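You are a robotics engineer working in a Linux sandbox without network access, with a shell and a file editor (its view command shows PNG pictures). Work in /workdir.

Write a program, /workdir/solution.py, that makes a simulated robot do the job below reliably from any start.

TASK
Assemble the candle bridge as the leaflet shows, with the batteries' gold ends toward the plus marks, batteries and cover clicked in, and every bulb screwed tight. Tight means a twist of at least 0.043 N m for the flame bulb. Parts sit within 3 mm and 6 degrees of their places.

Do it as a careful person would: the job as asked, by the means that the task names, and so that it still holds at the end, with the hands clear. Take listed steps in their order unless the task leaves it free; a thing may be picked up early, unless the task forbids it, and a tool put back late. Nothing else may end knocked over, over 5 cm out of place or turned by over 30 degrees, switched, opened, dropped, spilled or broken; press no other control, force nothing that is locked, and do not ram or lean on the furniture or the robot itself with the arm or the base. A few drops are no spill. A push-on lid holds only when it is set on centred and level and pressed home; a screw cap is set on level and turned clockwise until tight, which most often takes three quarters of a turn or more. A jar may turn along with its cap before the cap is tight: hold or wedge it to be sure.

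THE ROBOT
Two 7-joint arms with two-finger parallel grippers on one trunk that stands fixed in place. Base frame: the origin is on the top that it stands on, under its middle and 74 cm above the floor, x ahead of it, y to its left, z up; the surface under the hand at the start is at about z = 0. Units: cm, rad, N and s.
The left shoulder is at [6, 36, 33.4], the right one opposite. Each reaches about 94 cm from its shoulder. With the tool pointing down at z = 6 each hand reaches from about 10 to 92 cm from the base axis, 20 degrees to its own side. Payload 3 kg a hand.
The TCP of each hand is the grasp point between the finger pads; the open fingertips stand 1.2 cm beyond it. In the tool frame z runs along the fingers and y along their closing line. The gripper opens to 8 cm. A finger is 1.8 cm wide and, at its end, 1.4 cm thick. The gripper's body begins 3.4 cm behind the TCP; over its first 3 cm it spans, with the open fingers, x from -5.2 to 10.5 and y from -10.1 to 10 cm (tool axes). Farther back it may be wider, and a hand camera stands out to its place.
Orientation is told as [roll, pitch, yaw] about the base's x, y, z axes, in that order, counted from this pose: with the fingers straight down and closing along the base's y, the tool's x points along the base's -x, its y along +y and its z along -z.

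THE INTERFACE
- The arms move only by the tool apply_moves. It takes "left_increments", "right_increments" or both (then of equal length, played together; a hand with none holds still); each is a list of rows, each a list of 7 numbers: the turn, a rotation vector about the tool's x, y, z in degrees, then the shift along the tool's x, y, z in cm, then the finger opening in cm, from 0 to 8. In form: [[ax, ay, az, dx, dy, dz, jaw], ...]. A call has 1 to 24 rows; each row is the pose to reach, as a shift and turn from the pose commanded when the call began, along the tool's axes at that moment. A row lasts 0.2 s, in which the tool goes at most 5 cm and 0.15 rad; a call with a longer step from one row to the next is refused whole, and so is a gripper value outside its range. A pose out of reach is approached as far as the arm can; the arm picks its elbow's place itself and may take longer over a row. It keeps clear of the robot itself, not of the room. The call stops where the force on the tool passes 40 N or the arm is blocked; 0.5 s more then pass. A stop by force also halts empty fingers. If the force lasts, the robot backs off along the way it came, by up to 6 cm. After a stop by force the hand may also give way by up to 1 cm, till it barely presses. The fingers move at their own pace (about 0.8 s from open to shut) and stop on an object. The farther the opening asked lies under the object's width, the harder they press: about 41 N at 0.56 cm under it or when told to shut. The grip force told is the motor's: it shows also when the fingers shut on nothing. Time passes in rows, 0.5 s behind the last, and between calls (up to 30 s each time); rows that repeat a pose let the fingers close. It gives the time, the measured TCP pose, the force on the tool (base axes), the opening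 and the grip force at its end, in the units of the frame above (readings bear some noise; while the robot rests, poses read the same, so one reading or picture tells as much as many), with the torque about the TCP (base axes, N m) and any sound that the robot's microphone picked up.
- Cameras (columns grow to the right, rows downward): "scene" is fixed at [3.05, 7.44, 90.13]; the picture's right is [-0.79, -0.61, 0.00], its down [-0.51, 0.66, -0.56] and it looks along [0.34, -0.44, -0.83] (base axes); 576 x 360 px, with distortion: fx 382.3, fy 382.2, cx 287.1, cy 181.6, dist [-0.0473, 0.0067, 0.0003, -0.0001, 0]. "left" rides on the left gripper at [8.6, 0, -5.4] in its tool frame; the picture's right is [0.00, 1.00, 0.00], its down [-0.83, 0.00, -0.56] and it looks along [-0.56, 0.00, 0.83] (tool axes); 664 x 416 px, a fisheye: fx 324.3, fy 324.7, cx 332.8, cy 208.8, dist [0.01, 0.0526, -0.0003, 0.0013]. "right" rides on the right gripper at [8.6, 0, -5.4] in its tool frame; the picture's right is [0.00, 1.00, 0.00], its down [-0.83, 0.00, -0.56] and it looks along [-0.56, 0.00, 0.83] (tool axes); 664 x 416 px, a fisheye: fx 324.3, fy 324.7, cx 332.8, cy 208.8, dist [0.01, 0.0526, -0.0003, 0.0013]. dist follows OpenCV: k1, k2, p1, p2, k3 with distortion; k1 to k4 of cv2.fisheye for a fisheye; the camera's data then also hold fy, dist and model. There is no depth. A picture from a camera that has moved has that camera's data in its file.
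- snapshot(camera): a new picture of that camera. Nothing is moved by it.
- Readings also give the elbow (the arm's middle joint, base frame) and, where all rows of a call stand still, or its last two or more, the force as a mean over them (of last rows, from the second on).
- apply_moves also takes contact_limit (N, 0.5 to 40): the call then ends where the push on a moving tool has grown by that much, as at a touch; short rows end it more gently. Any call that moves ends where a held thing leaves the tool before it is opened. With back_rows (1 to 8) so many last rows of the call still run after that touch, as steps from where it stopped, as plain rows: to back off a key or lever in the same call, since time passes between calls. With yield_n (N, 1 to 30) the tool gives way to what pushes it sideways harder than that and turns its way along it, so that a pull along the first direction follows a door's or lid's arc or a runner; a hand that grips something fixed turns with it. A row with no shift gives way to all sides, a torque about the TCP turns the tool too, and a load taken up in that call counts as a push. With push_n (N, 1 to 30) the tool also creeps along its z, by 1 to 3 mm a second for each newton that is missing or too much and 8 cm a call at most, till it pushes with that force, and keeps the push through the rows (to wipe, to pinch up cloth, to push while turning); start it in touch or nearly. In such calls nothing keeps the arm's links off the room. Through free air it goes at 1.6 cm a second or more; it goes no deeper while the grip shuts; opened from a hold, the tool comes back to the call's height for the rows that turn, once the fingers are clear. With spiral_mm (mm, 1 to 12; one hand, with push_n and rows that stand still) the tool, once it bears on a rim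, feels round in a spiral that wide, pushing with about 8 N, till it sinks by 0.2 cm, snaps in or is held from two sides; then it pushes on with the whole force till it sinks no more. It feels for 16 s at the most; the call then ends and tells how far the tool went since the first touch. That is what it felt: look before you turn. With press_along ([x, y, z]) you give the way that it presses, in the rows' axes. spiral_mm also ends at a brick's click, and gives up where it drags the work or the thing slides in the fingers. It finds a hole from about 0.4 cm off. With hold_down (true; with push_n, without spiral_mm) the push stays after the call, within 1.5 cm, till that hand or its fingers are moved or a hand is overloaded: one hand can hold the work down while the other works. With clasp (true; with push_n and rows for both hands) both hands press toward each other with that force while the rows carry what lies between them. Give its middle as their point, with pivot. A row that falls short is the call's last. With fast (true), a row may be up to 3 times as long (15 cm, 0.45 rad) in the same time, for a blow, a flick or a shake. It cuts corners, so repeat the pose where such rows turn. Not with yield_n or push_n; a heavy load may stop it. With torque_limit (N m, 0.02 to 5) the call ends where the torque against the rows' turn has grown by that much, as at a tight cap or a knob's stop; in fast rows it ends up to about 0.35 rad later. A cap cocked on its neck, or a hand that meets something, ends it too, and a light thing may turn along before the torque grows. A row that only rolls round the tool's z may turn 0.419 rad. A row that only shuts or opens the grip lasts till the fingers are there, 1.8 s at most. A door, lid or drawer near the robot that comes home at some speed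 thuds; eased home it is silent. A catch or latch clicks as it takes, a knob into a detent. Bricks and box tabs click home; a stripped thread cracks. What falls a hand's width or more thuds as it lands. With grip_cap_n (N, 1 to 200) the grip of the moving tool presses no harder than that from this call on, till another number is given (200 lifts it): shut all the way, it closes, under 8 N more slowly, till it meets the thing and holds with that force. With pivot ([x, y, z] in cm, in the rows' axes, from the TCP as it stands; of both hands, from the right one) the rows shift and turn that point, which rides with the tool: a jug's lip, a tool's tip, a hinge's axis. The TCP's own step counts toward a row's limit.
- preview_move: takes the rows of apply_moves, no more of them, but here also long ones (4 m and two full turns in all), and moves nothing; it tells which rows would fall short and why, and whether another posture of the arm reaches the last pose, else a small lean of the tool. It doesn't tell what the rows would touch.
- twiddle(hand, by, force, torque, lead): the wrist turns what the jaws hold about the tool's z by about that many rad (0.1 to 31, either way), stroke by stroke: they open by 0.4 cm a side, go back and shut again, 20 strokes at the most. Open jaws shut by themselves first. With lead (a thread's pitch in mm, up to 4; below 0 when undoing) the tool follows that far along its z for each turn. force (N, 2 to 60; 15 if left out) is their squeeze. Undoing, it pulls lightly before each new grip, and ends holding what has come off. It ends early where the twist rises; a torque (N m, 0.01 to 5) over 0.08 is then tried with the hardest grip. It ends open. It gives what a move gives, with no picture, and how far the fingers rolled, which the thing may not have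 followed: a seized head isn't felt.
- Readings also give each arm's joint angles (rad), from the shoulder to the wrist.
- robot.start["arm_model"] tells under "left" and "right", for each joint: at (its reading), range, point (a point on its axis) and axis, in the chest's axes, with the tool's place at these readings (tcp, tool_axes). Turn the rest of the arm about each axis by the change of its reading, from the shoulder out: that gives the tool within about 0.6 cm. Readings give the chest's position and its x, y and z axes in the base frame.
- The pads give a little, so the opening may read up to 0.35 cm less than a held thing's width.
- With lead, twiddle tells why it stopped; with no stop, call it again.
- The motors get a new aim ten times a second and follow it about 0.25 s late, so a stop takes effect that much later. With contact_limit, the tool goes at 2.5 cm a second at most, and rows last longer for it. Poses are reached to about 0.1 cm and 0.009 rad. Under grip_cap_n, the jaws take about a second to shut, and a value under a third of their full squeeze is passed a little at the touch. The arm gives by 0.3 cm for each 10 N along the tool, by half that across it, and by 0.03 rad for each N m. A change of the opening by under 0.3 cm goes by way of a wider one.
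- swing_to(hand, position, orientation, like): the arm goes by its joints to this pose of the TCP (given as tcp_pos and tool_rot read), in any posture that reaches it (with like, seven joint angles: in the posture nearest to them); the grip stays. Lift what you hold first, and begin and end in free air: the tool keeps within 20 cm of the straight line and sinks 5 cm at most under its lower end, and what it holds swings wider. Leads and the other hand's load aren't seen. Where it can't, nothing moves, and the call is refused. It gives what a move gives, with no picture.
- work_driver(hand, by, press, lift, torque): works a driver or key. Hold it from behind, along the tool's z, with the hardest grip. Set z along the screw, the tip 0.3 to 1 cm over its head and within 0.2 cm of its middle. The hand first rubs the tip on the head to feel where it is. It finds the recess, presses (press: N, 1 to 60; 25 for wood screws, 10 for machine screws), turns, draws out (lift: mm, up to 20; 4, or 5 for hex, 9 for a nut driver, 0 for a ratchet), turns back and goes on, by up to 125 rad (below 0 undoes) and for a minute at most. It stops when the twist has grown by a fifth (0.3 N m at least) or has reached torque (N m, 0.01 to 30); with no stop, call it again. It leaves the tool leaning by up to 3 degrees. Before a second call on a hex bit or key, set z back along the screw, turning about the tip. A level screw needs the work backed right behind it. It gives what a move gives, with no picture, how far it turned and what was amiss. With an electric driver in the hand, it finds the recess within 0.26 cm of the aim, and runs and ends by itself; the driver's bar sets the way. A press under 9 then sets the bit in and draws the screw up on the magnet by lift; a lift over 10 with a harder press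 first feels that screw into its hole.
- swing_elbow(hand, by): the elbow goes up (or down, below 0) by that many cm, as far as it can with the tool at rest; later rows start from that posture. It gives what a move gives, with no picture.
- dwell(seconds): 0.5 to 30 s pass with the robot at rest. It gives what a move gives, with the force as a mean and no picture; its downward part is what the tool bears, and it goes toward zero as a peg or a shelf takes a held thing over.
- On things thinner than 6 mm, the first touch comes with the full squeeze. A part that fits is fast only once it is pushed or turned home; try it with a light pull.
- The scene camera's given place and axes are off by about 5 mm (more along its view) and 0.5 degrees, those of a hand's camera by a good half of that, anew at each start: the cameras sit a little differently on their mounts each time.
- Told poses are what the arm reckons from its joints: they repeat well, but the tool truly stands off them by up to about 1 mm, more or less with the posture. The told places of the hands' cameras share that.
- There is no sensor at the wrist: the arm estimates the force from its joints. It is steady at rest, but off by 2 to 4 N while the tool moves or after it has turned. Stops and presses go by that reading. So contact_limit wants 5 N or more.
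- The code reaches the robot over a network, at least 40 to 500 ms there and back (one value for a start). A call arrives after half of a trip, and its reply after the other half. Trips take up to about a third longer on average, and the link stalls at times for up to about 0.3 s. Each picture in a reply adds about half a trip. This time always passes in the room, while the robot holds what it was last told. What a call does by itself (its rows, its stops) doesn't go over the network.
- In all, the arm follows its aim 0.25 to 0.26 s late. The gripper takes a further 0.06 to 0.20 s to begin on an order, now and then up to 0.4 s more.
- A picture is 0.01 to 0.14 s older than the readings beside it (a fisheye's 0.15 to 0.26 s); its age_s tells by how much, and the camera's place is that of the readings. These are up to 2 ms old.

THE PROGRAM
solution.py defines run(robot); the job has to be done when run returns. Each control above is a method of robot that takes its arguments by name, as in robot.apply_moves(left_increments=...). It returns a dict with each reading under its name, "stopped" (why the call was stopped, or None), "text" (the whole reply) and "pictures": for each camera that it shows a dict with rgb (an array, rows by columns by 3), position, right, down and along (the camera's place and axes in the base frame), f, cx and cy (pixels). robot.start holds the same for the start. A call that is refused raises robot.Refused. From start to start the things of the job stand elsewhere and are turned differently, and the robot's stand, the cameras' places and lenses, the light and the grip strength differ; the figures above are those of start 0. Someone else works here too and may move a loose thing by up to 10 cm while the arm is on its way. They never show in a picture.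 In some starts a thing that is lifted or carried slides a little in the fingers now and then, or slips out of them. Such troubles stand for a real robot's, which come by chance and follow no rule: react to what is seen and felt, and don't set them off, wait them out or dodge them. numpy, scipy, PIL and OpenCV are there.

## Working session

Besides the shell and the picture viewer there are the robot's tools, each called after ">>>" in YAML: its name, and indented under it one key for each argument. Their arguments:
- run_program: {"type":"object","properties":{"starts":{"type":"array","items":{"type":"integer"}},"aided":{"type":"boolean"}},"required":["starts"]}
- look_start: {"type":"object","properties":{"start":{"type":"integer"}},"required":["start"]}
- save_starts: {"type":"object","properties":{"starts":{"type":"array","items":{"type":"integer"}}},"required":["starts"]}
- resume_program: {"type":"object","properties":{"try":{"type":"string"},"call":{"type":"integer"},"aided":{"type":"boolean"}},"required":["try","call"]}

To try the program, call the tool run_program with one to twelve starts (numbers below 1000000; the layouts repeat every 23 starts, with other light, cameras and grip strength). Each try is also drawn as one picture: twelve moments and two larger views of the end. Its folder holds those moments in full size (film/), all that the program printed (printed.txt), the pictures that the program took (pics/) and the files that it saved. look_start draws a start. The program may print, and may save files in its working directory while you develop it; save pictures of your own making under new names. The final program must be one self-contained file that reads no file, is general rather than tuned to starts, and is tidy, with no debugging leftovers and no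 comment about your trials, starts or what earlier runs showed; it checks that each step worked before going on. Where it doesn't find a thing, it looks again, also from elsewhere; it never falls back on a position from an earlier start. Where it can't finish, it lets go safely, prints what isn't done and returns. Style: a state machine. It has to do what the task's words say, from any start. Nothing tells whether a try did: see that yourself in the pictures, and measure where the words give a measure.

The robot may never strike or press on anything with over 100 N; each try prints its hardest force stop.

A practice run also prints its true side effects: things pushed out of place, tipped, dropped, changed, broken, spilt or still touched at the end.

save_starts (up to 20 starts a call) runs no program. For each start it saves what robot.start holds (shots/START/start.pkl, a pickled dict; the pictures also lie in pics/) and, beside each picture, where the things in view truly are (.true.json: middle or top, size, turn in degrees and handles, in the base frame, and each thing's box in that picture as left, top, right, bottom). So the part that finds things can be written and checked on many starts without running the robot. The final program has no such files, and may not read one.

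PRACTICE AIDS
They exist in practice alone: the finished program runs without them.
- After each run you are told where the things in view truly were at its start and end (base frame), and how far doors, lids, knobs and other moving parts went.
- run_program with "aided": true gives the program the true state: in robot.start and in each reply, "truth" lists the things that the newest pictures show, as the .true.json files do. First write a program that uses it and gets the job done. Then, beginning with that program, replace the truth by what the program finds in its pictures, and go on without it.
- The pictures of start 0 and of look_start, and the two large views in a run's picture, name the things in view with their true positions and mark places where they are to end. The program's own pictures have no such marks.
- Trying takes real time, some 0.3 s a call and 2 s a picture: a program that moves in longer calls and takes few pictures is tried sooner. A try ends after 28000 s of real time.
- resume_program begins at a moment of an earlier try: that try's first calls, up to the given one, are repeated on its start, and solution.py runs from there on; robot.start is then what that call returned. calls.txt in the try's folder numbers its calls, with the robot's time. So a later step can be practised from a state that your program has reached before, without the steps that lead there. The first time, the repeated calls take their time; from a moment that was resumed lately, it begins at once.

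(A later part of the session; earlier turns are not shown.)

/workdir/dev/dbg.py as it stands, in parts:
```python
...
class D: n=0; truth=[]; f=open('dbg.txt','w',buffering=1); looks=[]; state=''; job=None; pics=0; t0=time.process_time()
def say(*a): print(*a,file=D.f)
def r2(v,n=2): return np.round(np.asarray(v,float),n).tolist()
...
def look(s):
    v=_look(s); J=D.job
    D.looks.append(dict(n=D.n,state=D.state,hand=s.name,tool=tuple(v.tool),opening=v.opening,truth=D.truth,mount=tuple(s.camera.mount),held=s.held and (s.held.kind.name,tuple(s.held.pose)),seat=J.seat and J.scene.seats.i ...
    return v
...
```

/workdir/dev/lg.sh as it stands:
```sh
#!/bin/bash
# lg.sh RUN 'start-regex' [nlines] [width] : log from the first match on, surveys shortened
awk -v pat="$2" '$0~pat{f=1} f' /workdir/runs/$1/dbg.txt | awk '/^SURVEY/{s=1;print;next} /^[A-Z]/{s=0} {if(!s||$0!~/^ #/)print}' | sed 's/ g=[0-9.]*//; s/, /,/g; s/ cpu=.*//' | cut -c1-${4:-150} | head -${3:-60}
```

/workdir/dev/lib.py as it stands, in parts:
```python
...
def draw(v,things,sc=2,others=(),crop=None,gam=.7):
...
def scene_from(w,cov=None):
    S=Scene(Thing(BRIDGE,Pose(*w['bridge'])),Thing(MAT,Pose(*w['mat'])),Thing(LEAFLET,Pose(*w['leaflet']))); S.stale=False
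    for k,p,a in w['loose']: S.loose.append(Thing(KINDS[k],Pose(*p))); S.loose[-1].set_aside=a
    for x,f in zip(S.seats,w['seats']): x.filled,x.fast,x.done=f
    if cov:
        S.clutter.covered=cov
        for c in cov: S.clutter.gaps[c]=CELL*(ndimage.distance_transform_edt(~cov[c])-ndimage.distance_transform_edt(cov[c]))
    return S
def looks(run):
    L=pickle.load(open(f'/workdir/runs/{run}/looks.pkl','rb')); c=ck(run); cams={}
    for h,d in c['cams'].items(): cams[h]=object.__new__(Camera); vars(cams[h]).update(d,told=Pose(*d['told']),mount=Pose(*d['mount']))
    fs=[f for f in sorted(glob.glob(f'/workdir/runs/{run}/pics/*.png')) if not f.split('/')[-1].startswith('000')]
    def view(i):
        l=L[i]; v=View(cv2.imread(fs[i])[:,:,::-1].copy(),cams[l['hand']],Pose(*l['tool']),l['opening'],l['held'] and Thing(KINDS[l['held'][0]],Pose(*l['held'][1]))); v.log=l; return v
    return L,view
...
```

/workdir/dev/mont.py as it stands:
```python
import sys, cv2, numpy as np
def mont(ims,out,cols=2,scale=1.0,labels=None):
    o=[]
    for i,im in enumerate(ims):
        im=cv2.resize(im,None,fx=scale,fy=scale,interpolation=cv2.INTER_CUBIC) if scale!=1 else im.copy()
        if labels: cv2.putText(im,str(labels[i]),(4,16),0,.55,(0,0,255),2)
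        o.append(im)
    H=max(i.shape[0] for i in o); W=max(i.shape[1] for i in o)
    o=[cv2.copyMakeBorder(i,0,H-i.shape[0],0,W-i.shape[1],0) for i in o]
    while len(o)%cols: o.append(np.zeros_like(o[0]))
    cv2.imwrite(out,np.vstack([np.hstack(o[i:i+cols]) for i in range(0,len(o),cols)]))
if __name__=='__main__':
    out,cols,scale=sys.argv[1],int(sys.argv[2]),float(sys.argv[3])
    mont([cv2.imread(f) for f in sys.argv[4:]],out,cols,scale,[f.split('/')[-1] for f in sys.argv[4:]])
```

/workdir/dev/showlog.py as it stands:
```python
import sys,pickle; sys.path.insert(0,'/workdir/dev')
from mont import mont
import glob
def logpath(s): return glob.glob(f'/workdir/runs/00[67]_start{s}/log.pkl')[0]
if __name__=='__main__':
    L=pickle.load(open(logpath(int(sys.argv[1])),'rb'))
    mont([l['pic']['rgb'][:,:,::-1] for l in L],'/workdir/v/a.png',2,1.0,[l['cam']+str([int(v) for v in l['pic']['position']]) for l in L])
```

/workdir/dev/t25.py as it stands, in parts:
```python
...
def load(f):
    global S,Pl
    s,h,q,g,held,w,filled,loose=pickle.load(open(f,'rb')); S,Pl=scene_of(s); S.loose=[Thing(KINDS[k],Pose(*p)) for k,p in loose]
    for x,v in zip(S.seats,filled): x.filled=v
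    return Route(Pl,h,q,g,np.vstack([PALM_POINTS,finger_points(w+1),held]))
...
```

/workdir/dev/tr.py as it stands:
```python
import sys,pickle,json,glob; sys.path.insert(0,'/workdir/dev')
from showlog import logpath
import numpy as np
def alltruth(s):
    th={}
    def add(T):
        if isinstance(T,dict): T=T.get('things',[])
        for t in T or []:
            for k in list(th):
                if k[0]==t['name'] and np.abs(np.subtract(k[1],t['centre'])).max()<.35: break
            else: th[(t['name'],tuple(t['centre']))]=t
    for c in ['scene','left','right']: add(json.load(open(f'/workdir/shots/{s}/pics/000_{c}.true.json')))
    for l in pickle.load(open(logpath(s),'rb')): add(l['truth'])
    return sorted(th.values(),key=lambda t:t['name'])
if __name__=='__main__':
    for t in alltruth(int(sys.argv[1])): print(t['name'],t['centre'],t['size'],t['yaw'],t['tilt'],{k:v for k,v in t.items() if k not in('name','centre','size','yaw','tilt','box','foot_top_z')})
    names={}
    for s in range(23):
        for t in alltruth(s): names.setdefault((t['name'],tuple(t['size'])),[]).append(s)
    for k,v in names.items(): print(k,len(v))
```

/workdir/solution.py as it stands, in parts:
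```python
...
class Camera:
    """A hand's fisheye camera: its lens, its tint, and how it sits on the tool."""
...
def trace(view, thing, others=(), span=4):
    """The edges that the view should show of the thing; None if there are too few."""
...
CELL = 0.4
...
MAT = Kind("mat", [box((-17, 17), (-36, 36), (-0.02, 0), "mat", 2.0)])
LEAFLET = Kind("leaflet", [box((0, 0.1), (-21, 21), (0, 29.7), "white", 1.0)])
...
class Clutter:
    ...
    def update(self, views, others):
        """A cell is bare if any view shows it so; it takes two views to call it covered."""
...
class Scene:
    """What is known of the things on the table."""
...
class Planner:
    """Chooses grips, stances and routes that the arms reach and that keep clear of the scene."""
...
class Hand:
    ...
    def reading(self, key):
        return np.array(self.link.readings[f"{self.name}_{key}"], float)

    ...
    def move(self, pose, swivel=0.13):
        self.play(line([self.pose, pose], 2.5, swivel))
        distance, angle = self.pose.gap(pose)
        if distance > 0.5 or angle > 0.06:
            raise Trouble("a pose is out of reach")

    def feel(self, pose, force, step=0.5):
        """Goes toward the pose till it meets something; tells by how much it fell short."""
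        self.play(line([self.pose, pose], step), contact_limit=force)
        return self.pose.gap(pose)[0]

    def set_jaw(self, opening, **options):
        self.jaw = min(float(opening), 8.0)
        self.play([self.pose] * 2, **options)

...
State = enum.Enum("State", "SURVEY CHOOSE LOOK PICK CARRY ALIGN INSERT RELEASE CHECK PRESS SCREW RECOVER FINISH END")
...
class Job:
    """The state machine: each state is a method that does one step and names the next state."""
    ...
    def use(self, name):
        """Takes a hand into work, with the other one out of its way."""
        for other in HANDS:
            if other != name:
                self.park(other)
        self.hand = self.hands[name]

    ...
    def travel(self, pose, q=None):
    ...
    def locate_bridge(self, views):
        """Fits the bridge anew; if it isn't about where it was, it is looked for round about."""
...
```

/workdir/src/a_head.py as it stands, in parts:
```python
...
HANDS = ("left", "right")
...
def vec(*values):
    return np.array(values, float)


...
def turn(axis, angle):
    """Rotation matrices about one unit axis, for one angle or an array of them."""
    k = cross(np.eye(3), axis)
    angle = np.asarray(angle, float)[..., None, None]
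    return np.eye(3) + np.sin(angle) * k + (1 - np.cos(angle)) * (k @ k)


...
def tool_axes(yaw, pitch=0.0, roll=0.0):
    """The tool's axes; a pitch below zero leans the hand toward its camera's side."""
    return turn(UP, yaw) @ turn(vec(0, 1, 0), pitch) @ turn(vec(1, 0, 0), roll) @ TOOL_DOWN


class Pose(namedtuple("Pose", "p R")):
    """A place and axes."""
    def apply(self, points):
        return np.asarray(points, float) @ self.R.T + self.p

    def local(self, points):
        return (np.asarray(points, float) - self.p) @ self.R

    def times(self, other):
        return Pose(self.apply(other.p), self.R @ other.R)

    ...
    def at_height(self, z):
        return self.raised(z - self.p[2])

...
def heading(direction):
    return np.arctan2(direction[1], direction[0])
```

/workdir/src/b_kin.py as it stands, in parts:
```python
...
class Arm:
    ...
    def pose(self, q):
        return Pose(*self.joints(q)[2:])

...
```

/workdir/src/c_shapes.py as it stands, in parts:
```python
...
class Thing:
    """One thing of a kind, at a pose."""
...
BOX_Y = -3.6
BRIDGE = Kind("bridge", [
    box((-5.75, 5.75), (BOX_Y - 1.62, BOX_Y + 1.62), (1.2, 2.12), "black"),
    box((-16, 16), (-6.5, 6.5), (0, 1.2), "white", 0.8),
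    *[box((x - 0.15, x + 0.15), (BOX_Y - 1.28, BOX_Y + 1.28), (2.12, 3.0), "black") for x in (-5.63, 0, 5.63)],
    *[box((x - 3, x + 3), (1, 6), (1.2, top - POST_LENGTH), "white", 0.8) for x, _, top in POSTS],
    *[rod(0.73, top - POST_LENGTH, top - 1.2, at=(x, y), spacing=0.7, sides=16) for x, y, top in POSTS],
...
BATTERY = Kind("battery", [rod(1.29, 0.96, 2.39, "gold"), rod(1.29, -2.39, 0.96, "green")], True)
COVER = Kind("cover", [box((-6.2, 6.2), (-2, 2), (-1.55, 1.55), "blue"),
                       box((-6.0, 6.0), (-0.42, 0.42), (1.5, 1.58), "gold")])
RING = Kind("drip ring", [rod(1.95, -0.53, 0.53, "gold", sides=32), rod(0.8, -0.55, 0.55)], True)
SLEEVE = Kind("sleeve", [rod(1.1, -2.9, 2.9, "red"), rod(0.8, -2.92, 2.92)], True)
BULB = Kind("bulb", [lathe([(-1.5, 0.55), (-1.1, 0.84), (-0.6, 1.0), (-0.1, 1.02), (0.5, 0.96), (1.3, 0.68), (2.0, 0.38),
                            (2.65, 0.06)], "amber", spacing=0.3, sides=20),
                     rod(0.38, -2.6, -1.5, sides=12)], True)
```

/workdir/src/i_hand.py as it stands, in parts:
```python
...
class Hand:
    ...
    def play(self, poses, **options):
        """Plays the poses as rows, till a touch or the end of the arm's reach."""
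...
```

```bash
cd /workdir; sed -n 262,330p runs/021_start1/dbg.txt | sed 's/ g=[0-9.]*//; s/, /,/g; s/ cpu=.*//' | cut -c1-170; cat > dev/t28.py <<'E'
from lib import *
L,view=looks('021_start9')
ims=[]
for i in (26,27):
    v=view(i); S=scene_from(L[i]['world']); 
    ims.append(draw(v,[S.bridge],1.5 and 2)[::1,::1])
cv2.imwrite('/workdir/v/a.png',cv2.resize(np.hstack(ims),None,fx=.65,fy=.65,interpolation=cv2.INTER_AREA))
E
export OMP_NUM_THREADS=1; cd dev; python3 t28.py
```

```text
 #206 snap 45 
 #207 swing r t=274 p=[35.01,-2.73,41.97] r=[-0.0,0.58,0.7] F=[-2.1,-0.3,2.8] o=6.04 [0.1,0.0,0.8,1.8,0.1,1.9,0.1] 
 #209 snap 46 
   bridge agree=0.77 p=[35.18,-6.78,0.03] err=[-0.02,0.02,0.03] tilt=0 yaw=82.7/83.0
CHOOSE drip ring at -12 cm
   left cost=0.1 drip ring at [48.2,6.7,0.5] grip=0 seat
LOOK drip ring at -12 cm
 #210 swing r t=285 p=[48.62,-43.33,41.35] r=[-0.07,0.3,-0.2] F=[-4.8,-0.4,4.4] o=6.04 [-0.5,-0.2,0.3,2.0,-0.0,1.6,-0.0] 
 #211 swing r t=286 p=[20.98,-74.93,42.02] r=[0.01,0.0,-1.0] F=[-4.9,-0.2,7.1] o=6.04 [-1.0,-0.5,-0.1,2.3,-0.1,1.3,-0.1] 
 #212 swing l t=288 p=[51.45,49.56,34.65] r=[0.02,-0.02,0.76] F=[-2.2,0.3,-3.7] o=4.92 [-0.3,-0.2,0.0,2.3,-0.0,1.1,0.5] 
 #213 swing l t=291 p=[48.22,6.77,26.06] r=[0.0,0.0,0.52] F=[-1.1,0.4,-4.3] o=4.92 [0.4,-0.0,0.2,2.3,0.0,0.9,1.1] 
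 #214 swing l t=292 p=[48.22,6.75,14.41] r=[0.0,0.0,0.52] F=[-0.6,-0.6,-4.0] o=4.92 [0.5,0.2,0.1,2.4,-0.0,0.6,1.2] 
 #216 snap 47 
   drip ring ev=0.68 p=[48.25,6.66,0.55] ax=[-0.0,-0.0,1.0] err=[-0.05,-0.04,-0.05] tilt=0 
 #217 apply l t=295 p=[48.27,6.69,8.39] r=[-0.0,-0.0,0.52] F=[-0.9,0.0,-4.5] o=4.82  
 #219 snap 48 
   drip ring ev=0.54 p=[48.24,6.68,0.55] ax=[-0.0,-0.0,1.0] err=[-0.06,-0.02,-0.05] tilt=0 
 #220 apply l t=297 p=[48.24,6.61,5.37] r=[0.0,0.0,0.52] F=[-0.9,-0.2,-2.9] o=4.82  
PICK drip ring at -12 cm
 #221 apply* l t=300 p=[48.2,6.74,1.4] r=[0.0,0.0,0.52] F=[0.0,0.1,-0.6] o=4.82  
 #222 apply l t=301 p=[48.2,6.74,1.41] r=[0.0,0.0,0.52] F=[0.1,0.2,-0.5] o=3.86  
 #223 apply l t=303 p=[48.22,6.66,7.42] r=[0.0,0.0,0.52] F=[0.1,0.1,-2.3] o=3.86  
 #225 snap 49 
   held d=[-0.04,-0.0,-0.05] rot=[0.0,0.03,0.0] ev=0.38 err=[-0.05,-0.01,0.12] tilt=0
CARRY drip ring at -12 cm
 #226 swing l t=307 p=[43.23,-4.89,12.39] r=[0.0,0.0,-0.65] F=[1.2,-1.2,-0.8] o=1.02 [0.7,0.3,0.1,2.2,-0.1,0.6,0.2] ['stopped (left hand): the held thing left the tool; t
  TROUBLE stopped (left hand): the held thing left the tool; the commanded pose is now the measured one
RECOVER drip ring at -12 cm
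 #228 apply l t=309 p=[43.42,-4.68,12.25] r=[0.0,0.01,-0.64] F=[0.5,-0.9,0.4] o=3.0  
 #229 apply l t=311 p=[43.34,-4.58,20.22] r=[0.0,0.01,-0.64] F=[1.3,-0.3,-1.2] o=3.0  
CHOOSE drip ring at -12 cm
SURVEY drip ring at -12 cm
 #230 swing l t=313 p=[52.03,30.05,40.01] r=[-0.0,0.29,-0.13] F=[-0.3,-0.8,-2.9] o=3.0 [0.6,-0.1,-0.4,2.0,-0.0,1.6,0.0] 
 #232 snap 50 
 #233 swing l t=316 p=[52.04,4.01,40.0] r=[0.0,0.3,-0.61] F=[-1.4,0.6,-0.6] o=3.0 [0.4,0.2,0.3,1.6,-0.1,1.7,0.0] 
 #235 snap 51 
 #236 swing l t=318 p=[29.97,3.03,41.97] r=[0.01,0.57,-0.7] F=[0.7,-0.8,-0.6] o=3.0 [0.3,-0.1,0.6,1.9,0.1,1.9,0.1] 
 #238 snap 52 
 #239 swing l t=321 p=[29.98,28.03,42.01] r=[0.0,0.58,-0.32] F=[-0.6,-1.4,-1.4] o=3.0 [0.2,-0.6,0.1,2.4,0.0,1.9,-0.1] 
 #241 snap 53 
 #242 swing l t=324 p=[36.22,50.69,41.28] r=[-0.02,0.29,0.34] F=[-0.2,-1.9,-1.8] o=3.0 [-0.4,-0.5,-0.0,2.3,-0.0,1.6,-0.1] 
 #243 swing l t=326 p=[20.99,75.01,42.02] r=[-0.0,0.0,0.99] F=[0.5,-1.2,-1.7] o=3.0 [-1.0,-0.4,-0.1,2.3,-0.1,1.3,-0.2] 
 #244 swing r t=329 p=[45.84,-56.55,40.87] r=[0.06,0.15,-0.36] F=[-4.2,-0.2,6.4] o=6.04 [-0.1,-0.3,-0.4,2.1,-0.1,1.4,-0.1] 
 #245 swing r t=332 p=[52.0,-23.93,40.04] r=[-0.0,0.3,0.26] F=[-3.5,-1.7,5.2] o=6.04 [0.8,-0.1,-0.6,1.9,-0.0,1.6,0.0] 
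 #247 snap 54 
 #248 swing r t=334 p=[51.9,-50.17,40.0] r=[0.0,0.3,-0.3] F=[-4.6,0.1,6.1] o=6.04 [0.5,-0.1,-0.8,1.9,-0.0,1.6,0.0] 
 #250 snap 55 
 #251 swing r t=337 p=[29.93,-48.03,42.06] r=[-0.0,0.58,-0.46] F=[-4.7,0.7,4.7] o=6.04 [-0.4,-0.5,-0.1,2.3,-0.0,1.9,0.0] 
 #253 snap 56 
 #254 swing r t=340 p=[30.01,-22.93,42.0] r=[0.0,0.58,0.5] F=[-3.7,-0.4,2.9] o=6.04 [0.3,-0.5,0.1,2.3,0.0,1.9,-0.1] 
 #256 snap 57 
   bridge agree=0.78 p=[35.14,-6.8,0.05] err=[-0.06,-0.0,0.05] tilt=0 yaw=82.7/83.0
CHOOSE drip ring at -12 cm
   left cost=0.9 drip ring at [16.3,9.3,0.6] grip=1 seat
LOOK drip ring at -12 cm
 #257 swing r t=351 p=[38.31,-48.39,41.26] r=[0.02,0.29,-0.25] F=[-3.9,0.2,5.5] o=6.04 [-0.4,-0.5,0.0,2.3,-0.0,1.6,-0.1] 
 #258 swing r t=353 p=[20.89,-75.11,41.97] r=[0.0,0.0,-1.0] F=[-4.9,-0.1,7.7] o=6.04 [-1.0,-0.4,-0.2,2.3,-0.1,1.3,-0.2] 
 #259 swing l t=356 p=[45.44,34.72,27.06] r=[0.04,0.13,-0.28] F=[-1.5,0.4,-1.1] o=3.0 [-0.0,-0.3,0.1,2.6,-0.0,1.0,-0.2] 
 #260 swing l t=358 p=[16.35,6.08,14.08] r=[0.0,0.26,-1.57] F=[2.1,-0.7,0.3] o=3.0 [0.9,-0.2,0.4,2.8,-0.0,0.8,-0.3] 
 #262 snap 58 
   drip ring ev=0.53 p=[16.41,9.41,0.55] ax=[0.0,0.0,1.0] err=[0.01,0.01,-0.05] tilt=0 
 #263 apply l t=360 p=[16.37,7.67,8.31] r=[-0.0,0.27,-1.58] F=[0.8,-0.1,1.5] o=4.79  
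 #265 snap 59 
   drip ring ev=0.44 p=[16.41,9.4,0.55] ax=[-0.0,0.0,1.0] err=[0.01,0.0,-0.05] tilt=0 
 #266 apply l t=363 p=[16.41,8.39,5.38] r=[0.0,0.26,-1.56] F=[0.7,0.6,2.3] o=4.79  
PICK drip ring at -12 cm
 #267 apply* l t=365 p=[16.43,9.49,1.51] r=[0.0,0.25,-1.58] F=[-0.9,-1.6,-0.9] o=4.79  
 #268 apply l t=366 p=[16.43,9.51,1.51] r=[0.0,0.25,-1.58] F=[-0.6,-1.5,-1.6] o=3.89  
 #269 apply l t=368 p=[16.39,9.48,7.52] r=[0.0,0.26,-1.58] F=[0.3,0.5,-1.7] o=3.89  
```

View /workdir/v/a.png

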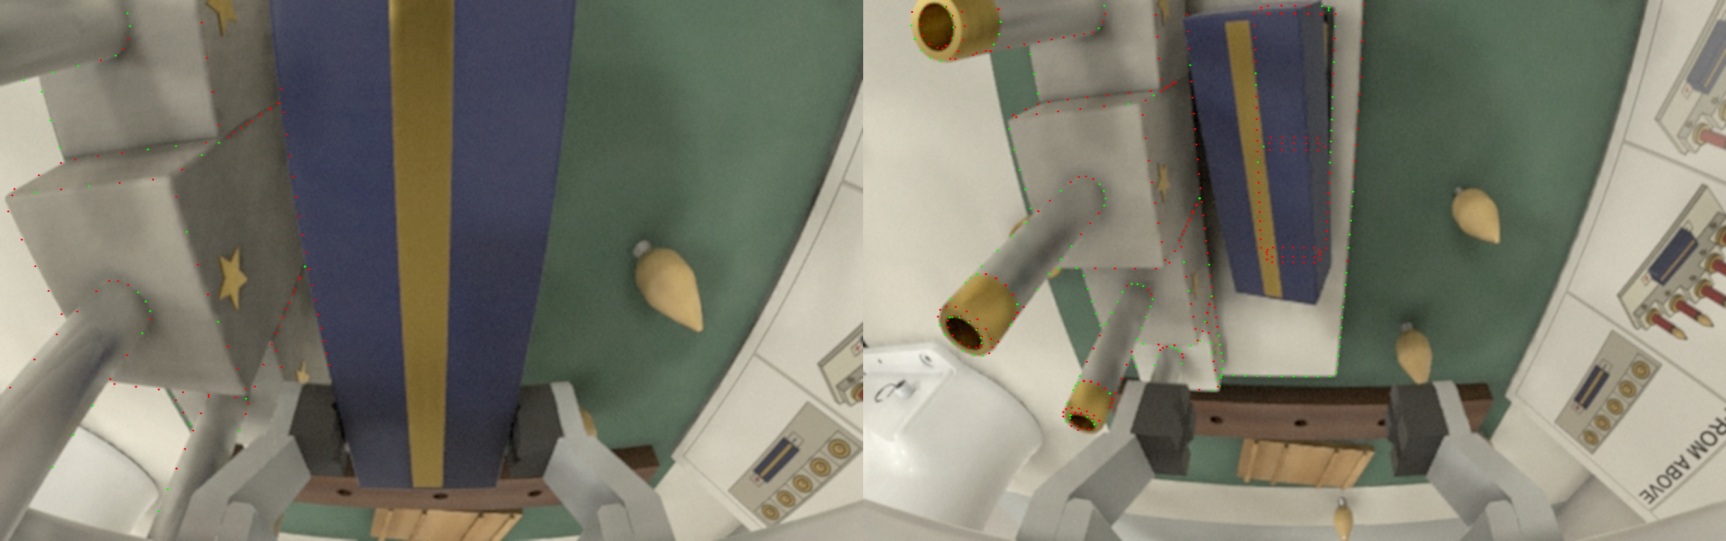

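```bash
cd /workdir; cat >> dev/dbg.py <<'E'
D.resume=None; D.exp=None
def restored(robot,run,n):
    c=pickle.load(open(f'/workdir/runs/{run}/ck{n}.pkl','rb')); D.n=n
    class R:
        Refused=robot.Refused
        def __getattr__(s,k): return getattr(robot,k)
    r=R(); r.start={**c['start'],**{k:v for k,v in robot.dwell(seconds=0.5).items() if k!='pictures'},'pictures':{h:None for h in HANDS}}; D.n+=1
    init=Camera.__init__; Camera.__init__=lambda *a:None; J=Job(r); Camera.__init__=init
    for h,d in c['cams'].items(): vars(J.hands[h].camera).update(d,told=Pose(*d['told']),mount=Pose(*d['mount'])); J.hands[h].jaw=c['jaw'][h]
    K={k.name:k for k in (COVER,BATTERY,SLEEVE,RING,BULB)}; w=c['world']
    S=Scene(Thing(BRIDGE,Pose(*w['bridge'])),Thing(MAT,Pose(*w['mat'])),Thing(LEAFLET,Pose(*w['leaflet']))); S.stale=False
    for k,p,a in w['loose']: S.loose.append(Thing(K[k],Pose(*p))); S.loose[-1].set_aside=a
    for x,f in zip(S.seats,w['seats']): x.filled,x.fast,x.done=f
    S.clutter.covered=cov=c['cov']
    for k in cov: S.clutter.gaps[k]=CELL*(ndimage.distance_transform_edt(~cov[k])-ndimage.distance_transform_edt(cov[k]))
    J.scene=S; J.planner=Planner(S,{h:x.arm for h,x in J.hands.items()}); J.hand=J.hands[c['hand']]; J.middle=c['middle']; J.surveys=1; D.job=J
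    return J
def run(robot):
    if not D.resume: return Job(robot).run()
    J=restored(robot,*D.resume)
    if D.exp:
        try: D.exp(J)
        except Exception: say(traceback.format_exc()); raise
        finally: pickle.dump(D.looks,open('looks.pkl','wb'))
    else:
        sv=Job.survey
        def once(s): Job.survey=sv; return State.CHOOSE
        Job.survey=once; J.run()
E
cat > dev/mk.sh <<'E'
#!/bin/bash
# mk.sh final | mk.sh ['python line'] [experiment file]
cd /workdir; cat src/a_head.py src/b_kin.py src/c_shapes.py src/c2_hand.py src/[d-z]_*.py > solution.py
if [ "$1" != final ]; then cat dev/dbg.py >> solution.py; [ -n "$2" ] && cat dev/$2 >> solution.py; [ -n "$1" ] && echo "$1" >> solution.py; fi; python3 -m py_compile solution.py && wc -l solution.py
E
ls runs/021_start9/ck* runs/021_start20/ck*; for s in 20 1; do dev/lg.sh 021_start$s '^INSERT cover' 9 150; done
cat > dev/x1.py <<'E'
def exp(J):
    S=J.scene; J.use('left'); h=J.hand; h.jaw=4.0
    def tool(x,z,lean,flip):
        # x = offset of the hand's middle at z=13.7 (between the posts' tops)
        R=turn(vec(0,1,0),-lean)@tool_axes(np.pi*flip)
        return S.bridge.pose.times(Pose(vec(-x+np.tan(lean)*(13.7-z),BOX_Y,z),R))
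    flip=int(tool(3,5,0,1).R[0,0]*0+ (np.trace(tool(3,5,0,1).R.T@tool_axes(-1.55))>2))
    J.travel(tool(3.1,16,0,flip)); h.set_jaw(4.0)
    for lean,x in [(0,3.1),(0,3.2),(0,3.3),(0,3.0),(.07,3.1),(.07,3.2),(.07,3.3),(.14,3.2),(.14,3.35)]:
        for z in (13,):
            h.move(tool(x,4.6,lean,flip).at_height(z)); J.locate_bridge([h.look()])
        b=S.bridge.pose
        h.move(tool(x,4.6,lean,flip).at_height(12)); 
        short=h.feel(tool(x,4.6,lean,flip),5,0.4); p=b.local(h.pose.p); F=b.R.T@h.reading('contact_force'); T=b.R.T@h.reading('ft_torque')
        h.move(h.pose.at_height(13)); J.locate_bridge([h.look()])
        print(lean,x,'short',round(short,2),r2(p),'F',r2(F,1),r2(T),'bridge moved',r2(b.local(S.bridge.pose.p)),round(heading(b.R.T@S.bridge.pose.R[:,0]),3))
D.exp=exp
E
```

```text
runs/021_start20/ck101.pkl
runs/021_start20/ck144.pkl
runs/021_start20/ck161.pkl
runs/021_start20/ck164.pkl
runs/021_start20/ck189.pkl
runs/021_start20/ck215.pkl
runs/021_start20/ck244.pkl
runs/021_start20/ck270.pkl
runs/021_start20/ck28.pkl
runs/021_start20/ck299.pkl
runs/021_start20/ck325.pkl
runs/021_start20/ck352.pkl
runs/021_start20/ck378.pkl
runs/021_start20/ck413.pkl
runs/021_start20/ck420.pkl
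runs/021_start20/ck449.pkl
runs/021_start20/ck457.pkl
runs/021_start20/ck486.pkl
runs/021_start20/ck495.pkl
runs/021_start20/ck523.pkl
runs/021_start20/ck530.pkl
runs/021_start20/ck62.pkl
runs/021_start9/ck101.pkl
runs/021_start9/ck131.pkl
runs/021_start9/ck158.pkl
runs/021_start9/ck185.pkl
runs/021_start9/ck214.pkl
runs/021_start9/ck241.pkl
runs/021_start9/ck268.pkl
runs/021_start9/ck28.pkl
runs/021_start9/ck295.pkl
runs/021_start9/ck322.pkl
runs/021_start9/ck65.pkl
INSERT cover at +0 cm
 #127 apply* l t=186 p=[29.39,-2.93,7.78] r=[-0.0,-0.01,-1.66] F=[-0.3,-0.1,1.0] o=3.99  
RELEASE cover at +0 cm
 #128 apply l t=187 p=[29.4,-2.93,7.78] r=[-0.0,-0.01,-1.66] F=[-0.8,-0.1,1.5] o=4.98  
 #129 apply l t=188 p=[29.34,-2.9,14.76] r=[-0.0,-0.01,-1.65] F=[1.1,-0.3,0.1] o=4.98  
CHECK cover at +0 cm
 #131 snap 27 
   bridge agree=0.72 p=[33.27,-0.18,0.08] err=[-0.03,-0.08,0.08] tilt=0 yaw=-95.0/-95.0
   cover ev=0.97 p=[29.66,0.19,3.0] ax=[-0.0,-0.0,1.0]  off=[-0.02,0.06,0.17]
INSERT cover at +0 cm
 #123 apply* r t=170 p=[38.44,-10.36,8.22] r=[-0.0,-0.06,1.44] F=[0.4,0.1,0.0] o=3.99  
 #124 apply r t=171 p=[38.41,-10.44,8.57] r=[-0.0,-0.06,1.44] F=[1.4,1.4,-1.4] o=3.99  
ALIGN cover at +0 cm
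 #126 snap 27 
   held d=[-0.11,-0.01,0.4] rot=[0.0,0.05,0.0] ev=0.52 
   bridge agree=0.65 p=[35.27,-6.69,0.04] err=[0.07,0.01,0.04] tilt=0 yaw=82.7/83.0
 #127 apply r t=173 p=[38.42,-10.42,8.56] r=[0.0,-0.06,1.44] F=[0.6,1.1,-0.8] o=3.99  
 #129 snap 28 
```

```bash
cd /workdir; dev/mk.sh "D.resume=('021_start9',101)" x1.py; dev/lg.sh 021_start1 '^PICK cover' 42 150; ls runs | tail -4
```

```text
1949 solution.py
PICK cover at +0 cm
 #107 apply* r t=150 p=[25.51,-46.33,3.49] r=[-0.0,0.0,1.79] F=[0.0,0.2,0.0] o=5.02  
 #108 apply r t=152 p=[25.51,-46.33,3.49] r=[-0.0,0.0,1.79] F=[0.5,-0.1,0.2] o=3.99  
 #109 apply r t=153 p=[25.53,-46.34,9.44] r=[-0.0,0.01,1.79] F=[-1.2,1.0,-2.1] o=3.99  
 #111 snap 24 
   held d=[-0.01,-0.01,0.07] rot=[0.0,0.01,0.0] ev=0.62 
CARRY cover at +0 cm
 #112 swing r t=158 p=[47.29,-46.07,32.93] r=[0.6,0.72,-2.96] F=[-1.0,-1.1,-2.1] o=3.99 [-0.9,-0.5,1.0,2.6,2.1,-0.3,1.2] 
 swing_to REFUSED : it found no way there; nothing moved [53.8,-23.5,28.5] [-0.15,-0.24,0.55,2.65,1.06,0.1,0.22]
 swing_to REFUSED : it found no way there; nothing moved [53.5,-36.0,32.8] [-0.51,-0.37,0.78,2.63,1.59,-0.08,0.72]
 #113 swing r t=159 p=[51.09,-41.61,33.43] r=[0.77,0.49,-2.39] F=[-1.3,-0.1,-0.9] o=3.99 [-0.7,-0.4,0.9,2.6,1.8,-0.2,1.0] 
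 #114 swing r t=160 p=[53.55,-35.98,32.84] r=[0.81,0.22,-1.9] F=[-0.5,0.2,-0.8] o=3.99 [-0.5,-0.4,0.8,2.6,1.5,-0.1,0.8] 
 #115 swing r t=162 p=[53.84,-23.49,28.49] r=[0.61,-0.23,-0.89] F=[0.1,-0.4,-4.1] o=3.99 [-0.1,-0.2,0.5,2.6,1.0,0.1,0.2] 
 #116 swing r t=165 p=[38.44,-10.09,13.3] r=[0.01,0.0,1.44] F=[4.4,0.7,-8.1] o=3.99 [0.4,0.0,0.3,2.7,0.0,0.5,-0.8] 
ALIGN cover at +0 cm
 #118 snap 25 
   held d=[-0.08,-0.01,0.37] rot=[0.0,0.04,0.0] ev=0.47 
   bridge agree=0.65 p=[35.3,-6.62,0.05] err=[0.0,0.08,0.05] tilt=0 yaw=82.7/83.0
 #119 apply r t=167 p=[38.45,-10.31,8.6] r=[0.0,-0.04,1.44] F=[3.6,1.2,-8.1] o=3.99  
 #121 snap 26 
   held d=[-0.1,-0.01,0.39] rot=[0.0,0.05,0.0] ev=0.52 
   bridge agree=0.65 p=[35.3,-6.62,0.05] err=[-0.0,0.08,0.05] tilt=0 yaw=82.7/83.0
 #122 apply r t=169 p=[38.43,-10.39,8.62] r=[-0.0,-0.06,1.44] F=[3.7,3.7,-9.1] o=3.99  
INSERT cover at +0 cm
 #123 apply* r t=170 p=[38.44,-10.36,8.22] r=[-0.0,-0.06,1.44] F=[0.4,0.1,0.0] o=3.99  
 #124 apply r t=171 p=[38.41,-10.44,8.57] r=[-0.0,-0.06,1.44] F=[1.4,1.4,-1.4] o=3.99  
ALIGN cover at +0 cm
 #126 snap 27 
   held d=[-0.11,-0.01,0.4] rot=[0.0,0.05,0.0] ev=0.52 
   bridge agree=0.65 p=[35.27,-6.69,0.04] err=[0.07,0.01,0.04] tilt=0 yaw=82.7/83.0
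 #127 apply r t=173 p=[38.42,-10.42,8.56] r=[0.0,-0.06,1.44] F=[0.6,1.1,-0.8] o=3.99  
 #129 snap 28 
   held d=[-0.1,-0.01,0.4] rot=[0.0,0.05,0.0] ev=0.52 
   bridge agree=0.62 p=[35.27,-6.7,0.03] err=[-0.03,0.0,0.03] tilt=0 yaw=82.7/83.0
 #130 apply r t=175 p=[38.41,-10.4,8.56] r=[0.0,-0.05,1.44] F=[0.9,1.0,-0.2] o=3.99  
INSERT cover at +0 cm
 #131 apply* r t=176 p=[38.49,-10.42,8.41] r=[0.0,-0.05,1.45] F=[-0.6,-1.1,0.3] o=3.99  
 #132 apply r t=177 p=[38.36,-10.48,8.62] r=[0.0,-0.05,1.44] F=[0.3,0.9,-0.9] o=3.99  
ALIGN cover at +0 cm
 #134 snap 29 
   held d=[-0.11,-0.01,0.39] rot=[0.0,0.05,0.0] ev=0.50 
   bridge agree=0.61 p=[35.27,-6.76,0.05] err=[0.07,0.04,0.05] tilt=0 yaw=82.6/83.0
020_start20
021_start1
021_start20
021_start9
```

>>> resume_program:
  try: "021_start9"
  call: 101
  aided: true

```text
start 9: the program ran to its end; ended at 279 s after 79 calls; force stops 0; side effects: none; picture: runs/022_start9/film.png
truly, at the start (base frame, cm): candle bridge middle [33.1, -10.1, 7.4], turned 92.0 degrees; drip ring middle [49.7, 24.2, 0.6], turned -106.0 degrees; candle sleeve middle [49.6, 3.3, 2.9], turned 95.0 degrees; drip ring middle [21.4, -16.6, 0.6], turned 157.0 degrees; candle sleeve middle [44.1, 10.2, 1.0], turned -177.0 degrees; drip ring middle [15.0, 15.2, 0.6], turned 27.0 degrees; candle sleeve middle [56.0, 26.4, 2.9], turned 160.0 degrees; drip ring middle [31.3, 25.8, 0.6], turned -112.0 degrees; candle sleeve middle [21.9, 6.8, 2.9], turned 73.0 degrees; drip ring middle [48.2, 7.1, 0.6], turned -163.0 degrees; candle sleeve middle [30.3, 29.9, 2.9], turned 28.0 degrees; flame bulb middle [28.4, 9.9, 2.6], turned -56.0 degrees; flame bulb middle [45.7, -12.9, 2.6], turned 7.0 degrees; flame bulb middle [44.4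, -22.4, 2.6], turned -142.0 degrees; flame bulb middle [53.8, -35.1, 2.6], turned 163.0 degrees; flame bulb middle [42.8, -47.1, 2.6], turned -64.0 degrees
truly, at the end (base frame, cm): candle bridge middle [33.1, -10.1, 7.4], turned 91.0 degrees; candle sleeve middle [49.6, 3.3, 2.9], turned 95.0 degrees; drip ring middle [21.4, -16.6, 0.6], turned 157.0 degrees; candle sleeve middle [44.1, 10.2, 1.0], turned -177.0 degrees; drip ring middle [31.3, 25.8, 0.6], turned -112.0 degrees; candle sleeve middle [21.9, 6.8, 2.9], turned 73.0 degrees; drip ring middle [48.2, 7.1, 0.6], turned -163.0 degrees; candle sleeve middle [30.3, 29.9, 2.9], turned 28.0 degrees; flame bulb middle [28.4, 9.9, 2.6], turned -56.0 degrees; flame bulb middle [45.7, -12.9, 2.6], turned 7.0 degrees; flame bulb middle [44.4, -22.4, 2.6], turned -142.0 degrees; flame bulb middle [53.8, -35.1, 2.6], turned 163.0 degrees; flame bulb middle [42.8, -47.1, 2.6], turned -64.0 degrees; battery middle [36.8, -12.8, 2.5], turned 92.0 degrees; battery middle [36.6, -7.2, 2.5], turned 92.0 degrees; battery cover middle [10.5, -12.9, 1.6], turned -40.0 degrees
0 3.1 short 0.04 [-3.12, -3.58, 4.57] F [-0.3, 1.6, -0.1] [-0.36, -0.04, -0.09] bridge moved [0.01, 0.02, -0.01] -0.001
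0 3.2 short 0.03 [-3.22, -3.57, 4.6] F [0.3, 0.1, -0.8] [-0.11, 0.04, 0.0] bridge moved [0.0, -0.01, 0.0] -0.0
0 3.3 short 0.09 [-3.34, -3.68, 4.6] F [1.0, -0.3, 0.1] [-0.13, 0.32, -0.11] bridge moved [-0.01, 0.04, -0.0] -0.001
0 3.0 short 0.08 [-2.94, -3.65, 4.58] F [1.0, 0.2, -0.1] [-0.0, 0.23, 0.07] bridge moved [-0.01, 0.0, -0.01] 0.0
0.07 3.1 short 0.01 [-2.45, -3.61, 4.61] F [-0.2, 0.8, 0.5] [-0.25, -0.13, 0.06] bridge moved [-0.01, -0.0, 0.01] 0.0
0.07 3.2 short 0.06 [-2.61, -3.62, 4.57] F [0.5, 0.3, 0.1] [-0.01, -0.09, 0.27] bridge moved [0.0, -0.01, 0.03] 0.0
0.07 3.3 short 0.04 [-2.65, -3.64, 4.6] F [1.0, 0.1, -0.7] [-0.1, 0.08, -0.04] bridge moved [-0.01, 0.01, -0.0] 0.001
0.14 3.2 short 0.18 [-1.98, -3.56, 4.77] F [0.1, -2.8, 0.8] [0.45, 0.02, 0.07] bridge moved [0.05, -0.01, 0.0] -0.002
0.14 3.35 short 1.06 [-2.06, -3.54, 5.66] F [1.0, 0.4, 0.0] [-0.05, 0.03, -0.25] bridge moved [-0.01, -0.01, 0.0] -0.001
```

```bash
cd /workdir; cat > dev/x1.py <<'E'
def exp(J):
    S=J.scene; J.use('left'); h=J.hand; h.jaw=4.0
    def tool(x,z,lean,flip):
        R=turn(vec(0,1,0),-lean)@tool_axes(np.pi*flip)
        return S.bridge.pose.times(Pose(vec(-x+np.tan(lean)*(13.7-z),BOX_Y,z),R))
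    f0=int(np.trace(tool(3,5,0,1).R.T@tool_axes(-1.55))>2)
    for flip,xs in ((f0,(2.8,2.6,3.5,3.7)),(1-f0,(3.0,2.8,2.6,3.3,3.5,3.7))):
      J.travel(tool(3.1,20,0,flip)); h.set_jaw(4.0); lean=0
      for x in xs:
        h.move(tool(x,4.6,lean,flip).at_height(13)); J.locate_bridge([h.look()])
        b=S.bridge.pose
        h.move(tool(x,4.6,lean,flip).at_height(12)); 
        short=h.feel(tool(x,4.6,lean,flip),6,0.4); p=b.local(h.pose.p); F=b.R.T@h.reading('contact_force'); T=b.R.T@h.reading('ft_torque')
        h.move(h.pose.at_height(13)); J.locate_bridge([h.look()])
        print(flip,x,'short',round(short,2),r2(p),'F',r2(F,1),'bridge moved',r2(b.local(S.bridge.pose.p)),round(heading(b.R.T@S.bridge.pose.R[:,0]),3))
      h.move(h.pose.at_height(20))
D.exp=exp
E
dev/mk.sh "D.resume=('021_start9',101)" x1.py
```

```text
1949 solution.py
```

>>> resume_program:
  try: "021_start9"
  call: 101

```text
start 9: the program ran to its end; ended at 290 s after 90 calls; force stops 0; side effects: none; picture: runs/023_start9/film.png
truly, at the start (base frame, cm): candle bridge middle [33.1, -10.1, 7.4], turned 92.0 degrees; drip ring middle [49.7, 24.2, 0.6], turned -106.0 degrees; candle sleeve middle [49.6, 3.3, 2.9], turned 95.0 degrees; drip ring middle [21.4, -16.6, 0.6], turned 157.0 degrees; candle sleeve middle [44.1, 10.2, 1.0], turned -177.0 degrees; drip ring middle [15.0, 15.2, 0.6], turned 27.0 degrees; candle sleeve middle [56.0, 26.4, 2.9], turned 160.0 degrees; drip ring middle [31.3, 25.8, 0.6], turned -112.0 degrees; candle sleeve middle [21.9, 6.8, 2.9], turned 73.0 degrees; drip ring middle [48.2, 7.1, 0.6], turned -163.0 degrees; candle sleeve middle [30.3, 29.9, 2.9], turned 28.0 degrees; flame bulb middle [28.4, 9.9, 2.6], turned -56.0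 degrees; flame bulb middle [45.7, -12.9, 2.6], turned 7.0 degrees; flame bulb middle [44.4, -22.4, 2.6], turned -142.0 degrees; flame bulb middle [53.8, -35.1, 2.6], turned 163.0 degrees; flame bulb middle [42.8, -47.1, 2.6], turned -64.0 degrees
truly, at the end (base frame, cm): candle bridge middle [33.1, -10.2, 7.4], turned 92.0 degrees; drip ring middle [49.7, 24.2, 0.6], turned -106.0 degrees; candle sleeve middle [49.6, 3.3, 2.9], turned 95.0 degrees; drip ring middle [21.4, -16.6, 0.6], turned 157.0 degrees; candle sleeve middle [44.1, 10.2, 1.0], turned -177.0 degrees; drip ring middle [31.3, 25.8, 0.6], turned -112.0 degrees; candle sleeve middle [21.9, 6.8, 2.9], turned 73.0 degrees; drip ring middle [48.2, 7.1, 0.6], turned -163.0 degrees; candle sleeve middle [30.3, 29.9, 2.9], turned 28.0 degrees; flame bulb middle [28.4, 9.9, 2.6], turned -56.0 degrees; flame bulb middle [45.7, -12.9, 2.6], turned 7.0 degrees; flame bulb middle [44.4, -22.4, 2.6], turned -142.0 degrees; flame bulb middle [53.8, -35.1, 2.6], turned 163.0 degrees; flame bulb middle [42.8, -47.1, 2.6], turned -64.0 degrees; battery middle [36.8, -12.9, 2.5], turned 92.0 degrees; battery middle [36.6, -7.3, 2.5], turned 92.0 degrees
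1 2.8 short 0.07 [-2.8, -3.65, 4.55] F [-0.5, 1.0, -0.6] bridge moved [0.0, -0.01, 0.01] 0.0
1 2.6 short 0.8 [-2.63, -3.61, 5.4] F [0.9, 1.7, -1.2] bridge moved [0.01, 0.01, -0.01] -0.001
1 3.5 short 0.04 [-3.5, -3.59, 4.56] F [1.5, 0.9, -0.3] bridge moved [-0.06, 0.01, -0.02] 0.001
1 3.7 short 4.46 [-3.71, -3.64, 9.06] F [-0.3, -0.7, 0.7] bridge moved [0.01, -0.0, -0.01] 0.0
0 3.0 short 1.94 [-3.02, -3.66, 6.54] F [-1.1, 0.0, 0.1] bridge moved [0.02, 0.01, -0.0] 0.001
0 2.8 short 2.18 [-2.79, -3.61, 6.78] F [-0.2, -1.2, 1.9] bridge moved [-0.0, 0.0, -0.0] -0.001
0 2.6 short 2.18 [-2.62, -3.51, 6.78] F [0.3, 0.2, 2.1] bridge moved [0.02, 0.0, 0.0] 0.001
0 3.3 short 0.81 [-3.34, -3.63, 5.41] F [0.7, -0.6, 1.9] bridge moved [-0.08, 0.02, 0.01] 0.001
0 3.5 short 4.15 [-3.48, -3.71, 8.75] F [1.7, 0.9, 0.3] bridge moved [-0.04, -0.01, -0.02] 0.001
0 3.7 short 4.48 [-3.77, -3.6, 9.08] F [1.0, 0.4, 0.2] bridge moved [-0.02, -0.0, -0.01] -0.001
```

```bash
cd /workdir; sed -i 's/vec(-x+np.tan/vec(x+np.tan/; s/((f0,(2.8,2.6,3.5,3.7)),(1-f0,(3.0,2.8,2.6,3.3,3.5,3.7)))/((f0,(3.1,2.9,2.7,3.3,3.45)),(1-f0,(3.1,2.9,2.7,3.3,3.45)))/' dev/x1.py; dev/mk.sh "D.resume=('021_start9',101)" x1.py
```

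```text
1949 solution.py
```

>>> resume_program:
  try: "021_start9"
  call: 101

```text
start 9: the program crashed; ended at 257 s after 62 calls; force stops 1, the hardest at 40 N; side effects: none; picture: runs/024_start9/film.png
truly, at the start (base frame, cm): candle bridge middle [33.1, -10.1, 7.4], turned 92.0 degrees; drip ring middle [49.7, 24.2, 0.6], turned -106.0 degrees; candle sleeve middle [49.6, 3.3, 2.9], turned 95.0 degrees; drip ring middle [21.4, -16.6, 0.6], turned 157.0 degrees; candle sleeve middle [44.1, 10.2, 1.0], turned -177.0 degrees; drip ring middle [15.0, 15.2, 0.6], turned 27.0 degrees; candle sleeve middle [56.0, 26.4, 2.9], turned 160.0 degrees; drip ring middle [31.3, 25.8, 0.6], turned -112.0 degrees; candle sleeve middle [21.9, 6.8, 2.9], turned 73.0 degrees; drip ring middle [48.2, 7.1, 0.6], turned -163.0 degrees; candle sleeve middle [30.3, 29.9, 2.9], turned 28.0 degrees; flame bulb middle [28.4, 9.9, 2.6], turned -56.0 degrees; flame bulb middle [45.7, -12.9, 2.6], turned 7.0 degrees; flame bulb middle [44.4, -22.4, 2.6], turned -142.0 degrees; flame bulb middle [53.8, -35.1, 2.6], turned 163.0 degrees; flame bulb middle [42.8, -47.1, 2.6], turned -64.0 degrees
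truly, at the end (base frame, cm): candle bridge middle [33.1, -10.1, 7.4], turned 92.0 degrees; drip ring middle [49.7, 24.2, 0.6], turned -106.0 degrees; candle sleeve middle [49.6, 3.3, 2.9], turned 95.0 degrees; drip ring middle [21.4, -16.6, 0.6], turned 157.0 degrees; drip ring middle [15.0, 15.2, 0.6], turned 27.0 degrees; drip ring middle [31.3, 25.8, 0.6], turned -112.0 degrees; candle sleeve middle [21.9, 6.8, 2.9], turned 73.0 degrees; drip ring middle [48.2, 7.1, 0.6], turned -163.0 degrees; candle sleeve middle [30.3, 29.9, 2.9], turned 28.0 degrees; flame bulb middle [28.4, 9.9, 2.6], turned -56.0 degrees; flame bulb middle [45.7, -12.9, 2.6], turned 7.0 degrees; flame bulb middle [44.4, -22.4, 2.6], turned -142.0 degrees; flame bulb middle [53.8, -35.1, 2.6], turned 163.0 degrees; flame bulb middle [42.8, -47.1, 2.6], turned -64.0 degrees; battery middle [36.8, -12.8, 2.5], turned 92.0 degrees; battery middle [36.6, -7.2, 2.5], turned 92.0 degrees
1 3.1 short 0.11 [3.06, -3.61, 4.5] F [-0.2, -1.5, 1.5] bridge moved [-0.0, 0.02, 0.0] -0.001
1 2.9 short 0.05 [2.94, -3.63, 4.59] F [0.8, 0.4, 0.2] bridge moved [-0.02, 0.02, 0.01] -0.0
1 2.7 short 0.1 [2.77, -3.62, 4.53] F [-1.2, 0.9, 0.1] bridge moved [0.0, 0.04, -0.02] 0.0
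1 3.3 short 0.14 [3.21, -3.58, 4.7] F [1.6, -0.0, 0.3] bridge moved [-0.01, 0.02, -0.01] -0.0
1 3.45 short 0.04 [3.45, -3.63, 4.62] F [0.2, 0.1, 2.9] bridge moved [0.05, 0.0, -0.01] -0.0
0 3.1 short 1.55 [3.03, -3.66, 6.15] F [-0.9, -0.3, 2.2] bridge moved [-0.06, -0.02, 0.01] 0.001
Traceback (most recent call last):
  File "solution.py", line 1925, in run
    try: D.exp(J)
         ~~~~~^^^
  File "solution.py", line 1944, in exp
    short=h.feel(tool(x,4.6,lean,flip),6,0.4); p=b.local(h.pose.p); F=b.R.T@h.reading('contact_force'); T=b.R.T@h.reading('ft_torque')
  File "solution.py", line 1409, in feel
    self.play(line([self.pose, pose], step), contact_limit=force)
    ~~~~~~~~~^^^^^^^^^^^^^^^^^^^^^^^^^^^^^^^^^^^^^^^^^^^^^^^^^^^^
  File "solution.py", line 1397, in play
    raise Trouble(reply["stopped"])
<run_path>.Trouble: stopped in row 16 (left hand): the force on the tool passed its limit at 40 N (the readings are from after the stop); the commanded pose is now the measured one
```

```bash
cd /workdir; cat > dev/x1.py <<'E'
def exp(J):
    S=J.scene; J.use('left'); h=J.hand; h.jaw=4.0
    def tool(x,z): return S.bridge.pose.times(Pose(vec(x,BOX_Y,z),tool_axes(np.pi)))
    J.travel(tool(3.1,20)); h.set_jaw(4.0)
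    for z,o in ((7.4,7.0),(6.6,6.6),(5.8,6.2),(5.0,5.6),(5.0,4.6)):
        h.move(tool(3.1,13)); J.locate_bridge([h.look()]); b=S.bridge.pose
        h.move(tool(3.1,13)); h.feel(tool(3.1,z),8,0.4); p=b.local(h.pose.p)
        for k in np.arange(4.4,o+.01,.4)[:-1].tolist()+[o]: h.jaw=k; h.play([h.pose])
        F=b.R.T@h.reading('contact_force'); oo=h.opening; h.set_jaw(4.0)
        h.move(h.pose.at_height(13)); J.locate_bridge([h.look()])
        d=b.local(S.bridge.pose.apply(vec(2.5,1,0)))-vec(2.5,1,0)
        print(z,oo,r2(p),'F',r2(F,1),'moved',r2(d),'thick',round(1+d[1]-p[1]-oo/2,2))
D.exp=exp
E
dev/mk.sh "D.resume=('021_start9',101)" x1.py
```

```text
1945 solution.py
```

>>> resume_program:
  try: "021_start9"
  call: 101

```text
start 9: the program ran to its end; ended at 266 s after 74 calls; force stops 0; side effects: none; picture: runs/025_start9/film.png
truly, at the start (base frame, cm): candle bridge middle [33.1, -10.1, 7.4], turned 92.0 degrees; drip ring middle [49.7, 24.2, 0.6], turned -106.0 degrees; candle sleeve middle [49.6, 3.3, 2.9], turned 95.0 degrees; drip ring middle [21.4, -16.6, 0.6], turned 157.0 degrees; candle sleeve middle [44.1, 10.2, 1.0], turned -177.0 degrees; drip ring middle [15.0, 15.2, 0.6], turned 27.0 degrees; candle sleeve middle [56.0, 26.4, 2.9], turned 160.0 degrees; drip ring middle [31.3, 25.8, 0.6], turned -112.0 degrees; candle sleeve middle [21.9, 6.8, 2.9], turned 73.0 degrees; drip ring middle [48.2, 7.1, 0.6], turned -163.0 degrees; candle sleeve middle [30.3, 29.9, 2.9], turned 28.0 degrees; flame bulb middle [28.4, 9.9, 2.6], turned -56.0 degrees; flame bulb middle [45.7, -12.9, 2.6], turned 7.0 degrees; flame bulb middle [44.4, -22.4, 2.6], turned -142.0 degrees; flame bulb middle [53.8, -35.1, 2.6],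 turned 163.0 degrees; flame bulb middle [42.8, -47.1, 2.6], turned -64.0 degrees
truly, at the end (base frame, cm): candle bridge middle [31.1, -10.1, 7.4], turned 95.0 degrees; candle sleeve middle [49.6, 3.3, 2.9], turned 95.0 degrees; drip ring middle [21.4, -16.6, 0.6], turned 157.0 degrees; candle sleeve middle [44.1, 10.2, 1.0], turned -177.0 degrees; candle sleeve middle [21.9, 6.8, 2.9], turned 73.0 degrees; drip ring middle [48.2, 7.1, 0.6], turned -163.0 degrees; candle sleeve middle [30.3, 29.9, 2.9], turned 28.0 degrees; flame bulb middle [28.4, 9.9, 2.6], turned -56.0 degrees; flame bulb middle [45.7, -12.9, 2.6], turned 7.0 degrees; flame bulb middle [44.4, -22.4, 2.6], turned -142.0 degrees; flame bulb middle [53.8, -35.1, 2.6], turned 163.0 degrees; flame bulb middle [42.8, -47.1, 2.6], turned -64.0 degrees; battery middle [34.9, -12.5, 2.5], turned 96.0 degrees; battery middle [34.4, -6.9, 2.5], turned 96.0 degrees; battery cover middle [10.5, -12.9, 1.6], turned -40.0 degrees; peg rail middle [36.1, 16.2, 1.6], turned -87.0 degrees
7.4 6.96 [3.16, -3.62, 7.43] F [1.4, -1.6, 0.8] moved [-0.01, 0.38, 0.01] thick 1.52
6.6 6.52 [3.07, -3.64, 6.57] F [-1.4, -3.2, 1.2] moved [0.02, 0.43, -0.01] thick 1.81
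5.8 6.18 [3.08, -3.58, 5.81] F [1.0, -3.6, -0.1] moved [-0.02, 0.57, 0.02] thick 2.06
5.0 5.49 [3.12, -3.61, 4.93] F [1.9, -5.6, 2.2] moved [0.05, 0.62, 0.02] thick 2.48
5.0 4.55 [3.1, -3.58, 4.96] F [0.8, -1.4, 0.7] moved [0.02, 0.2, 0.0] thick 2.5
```

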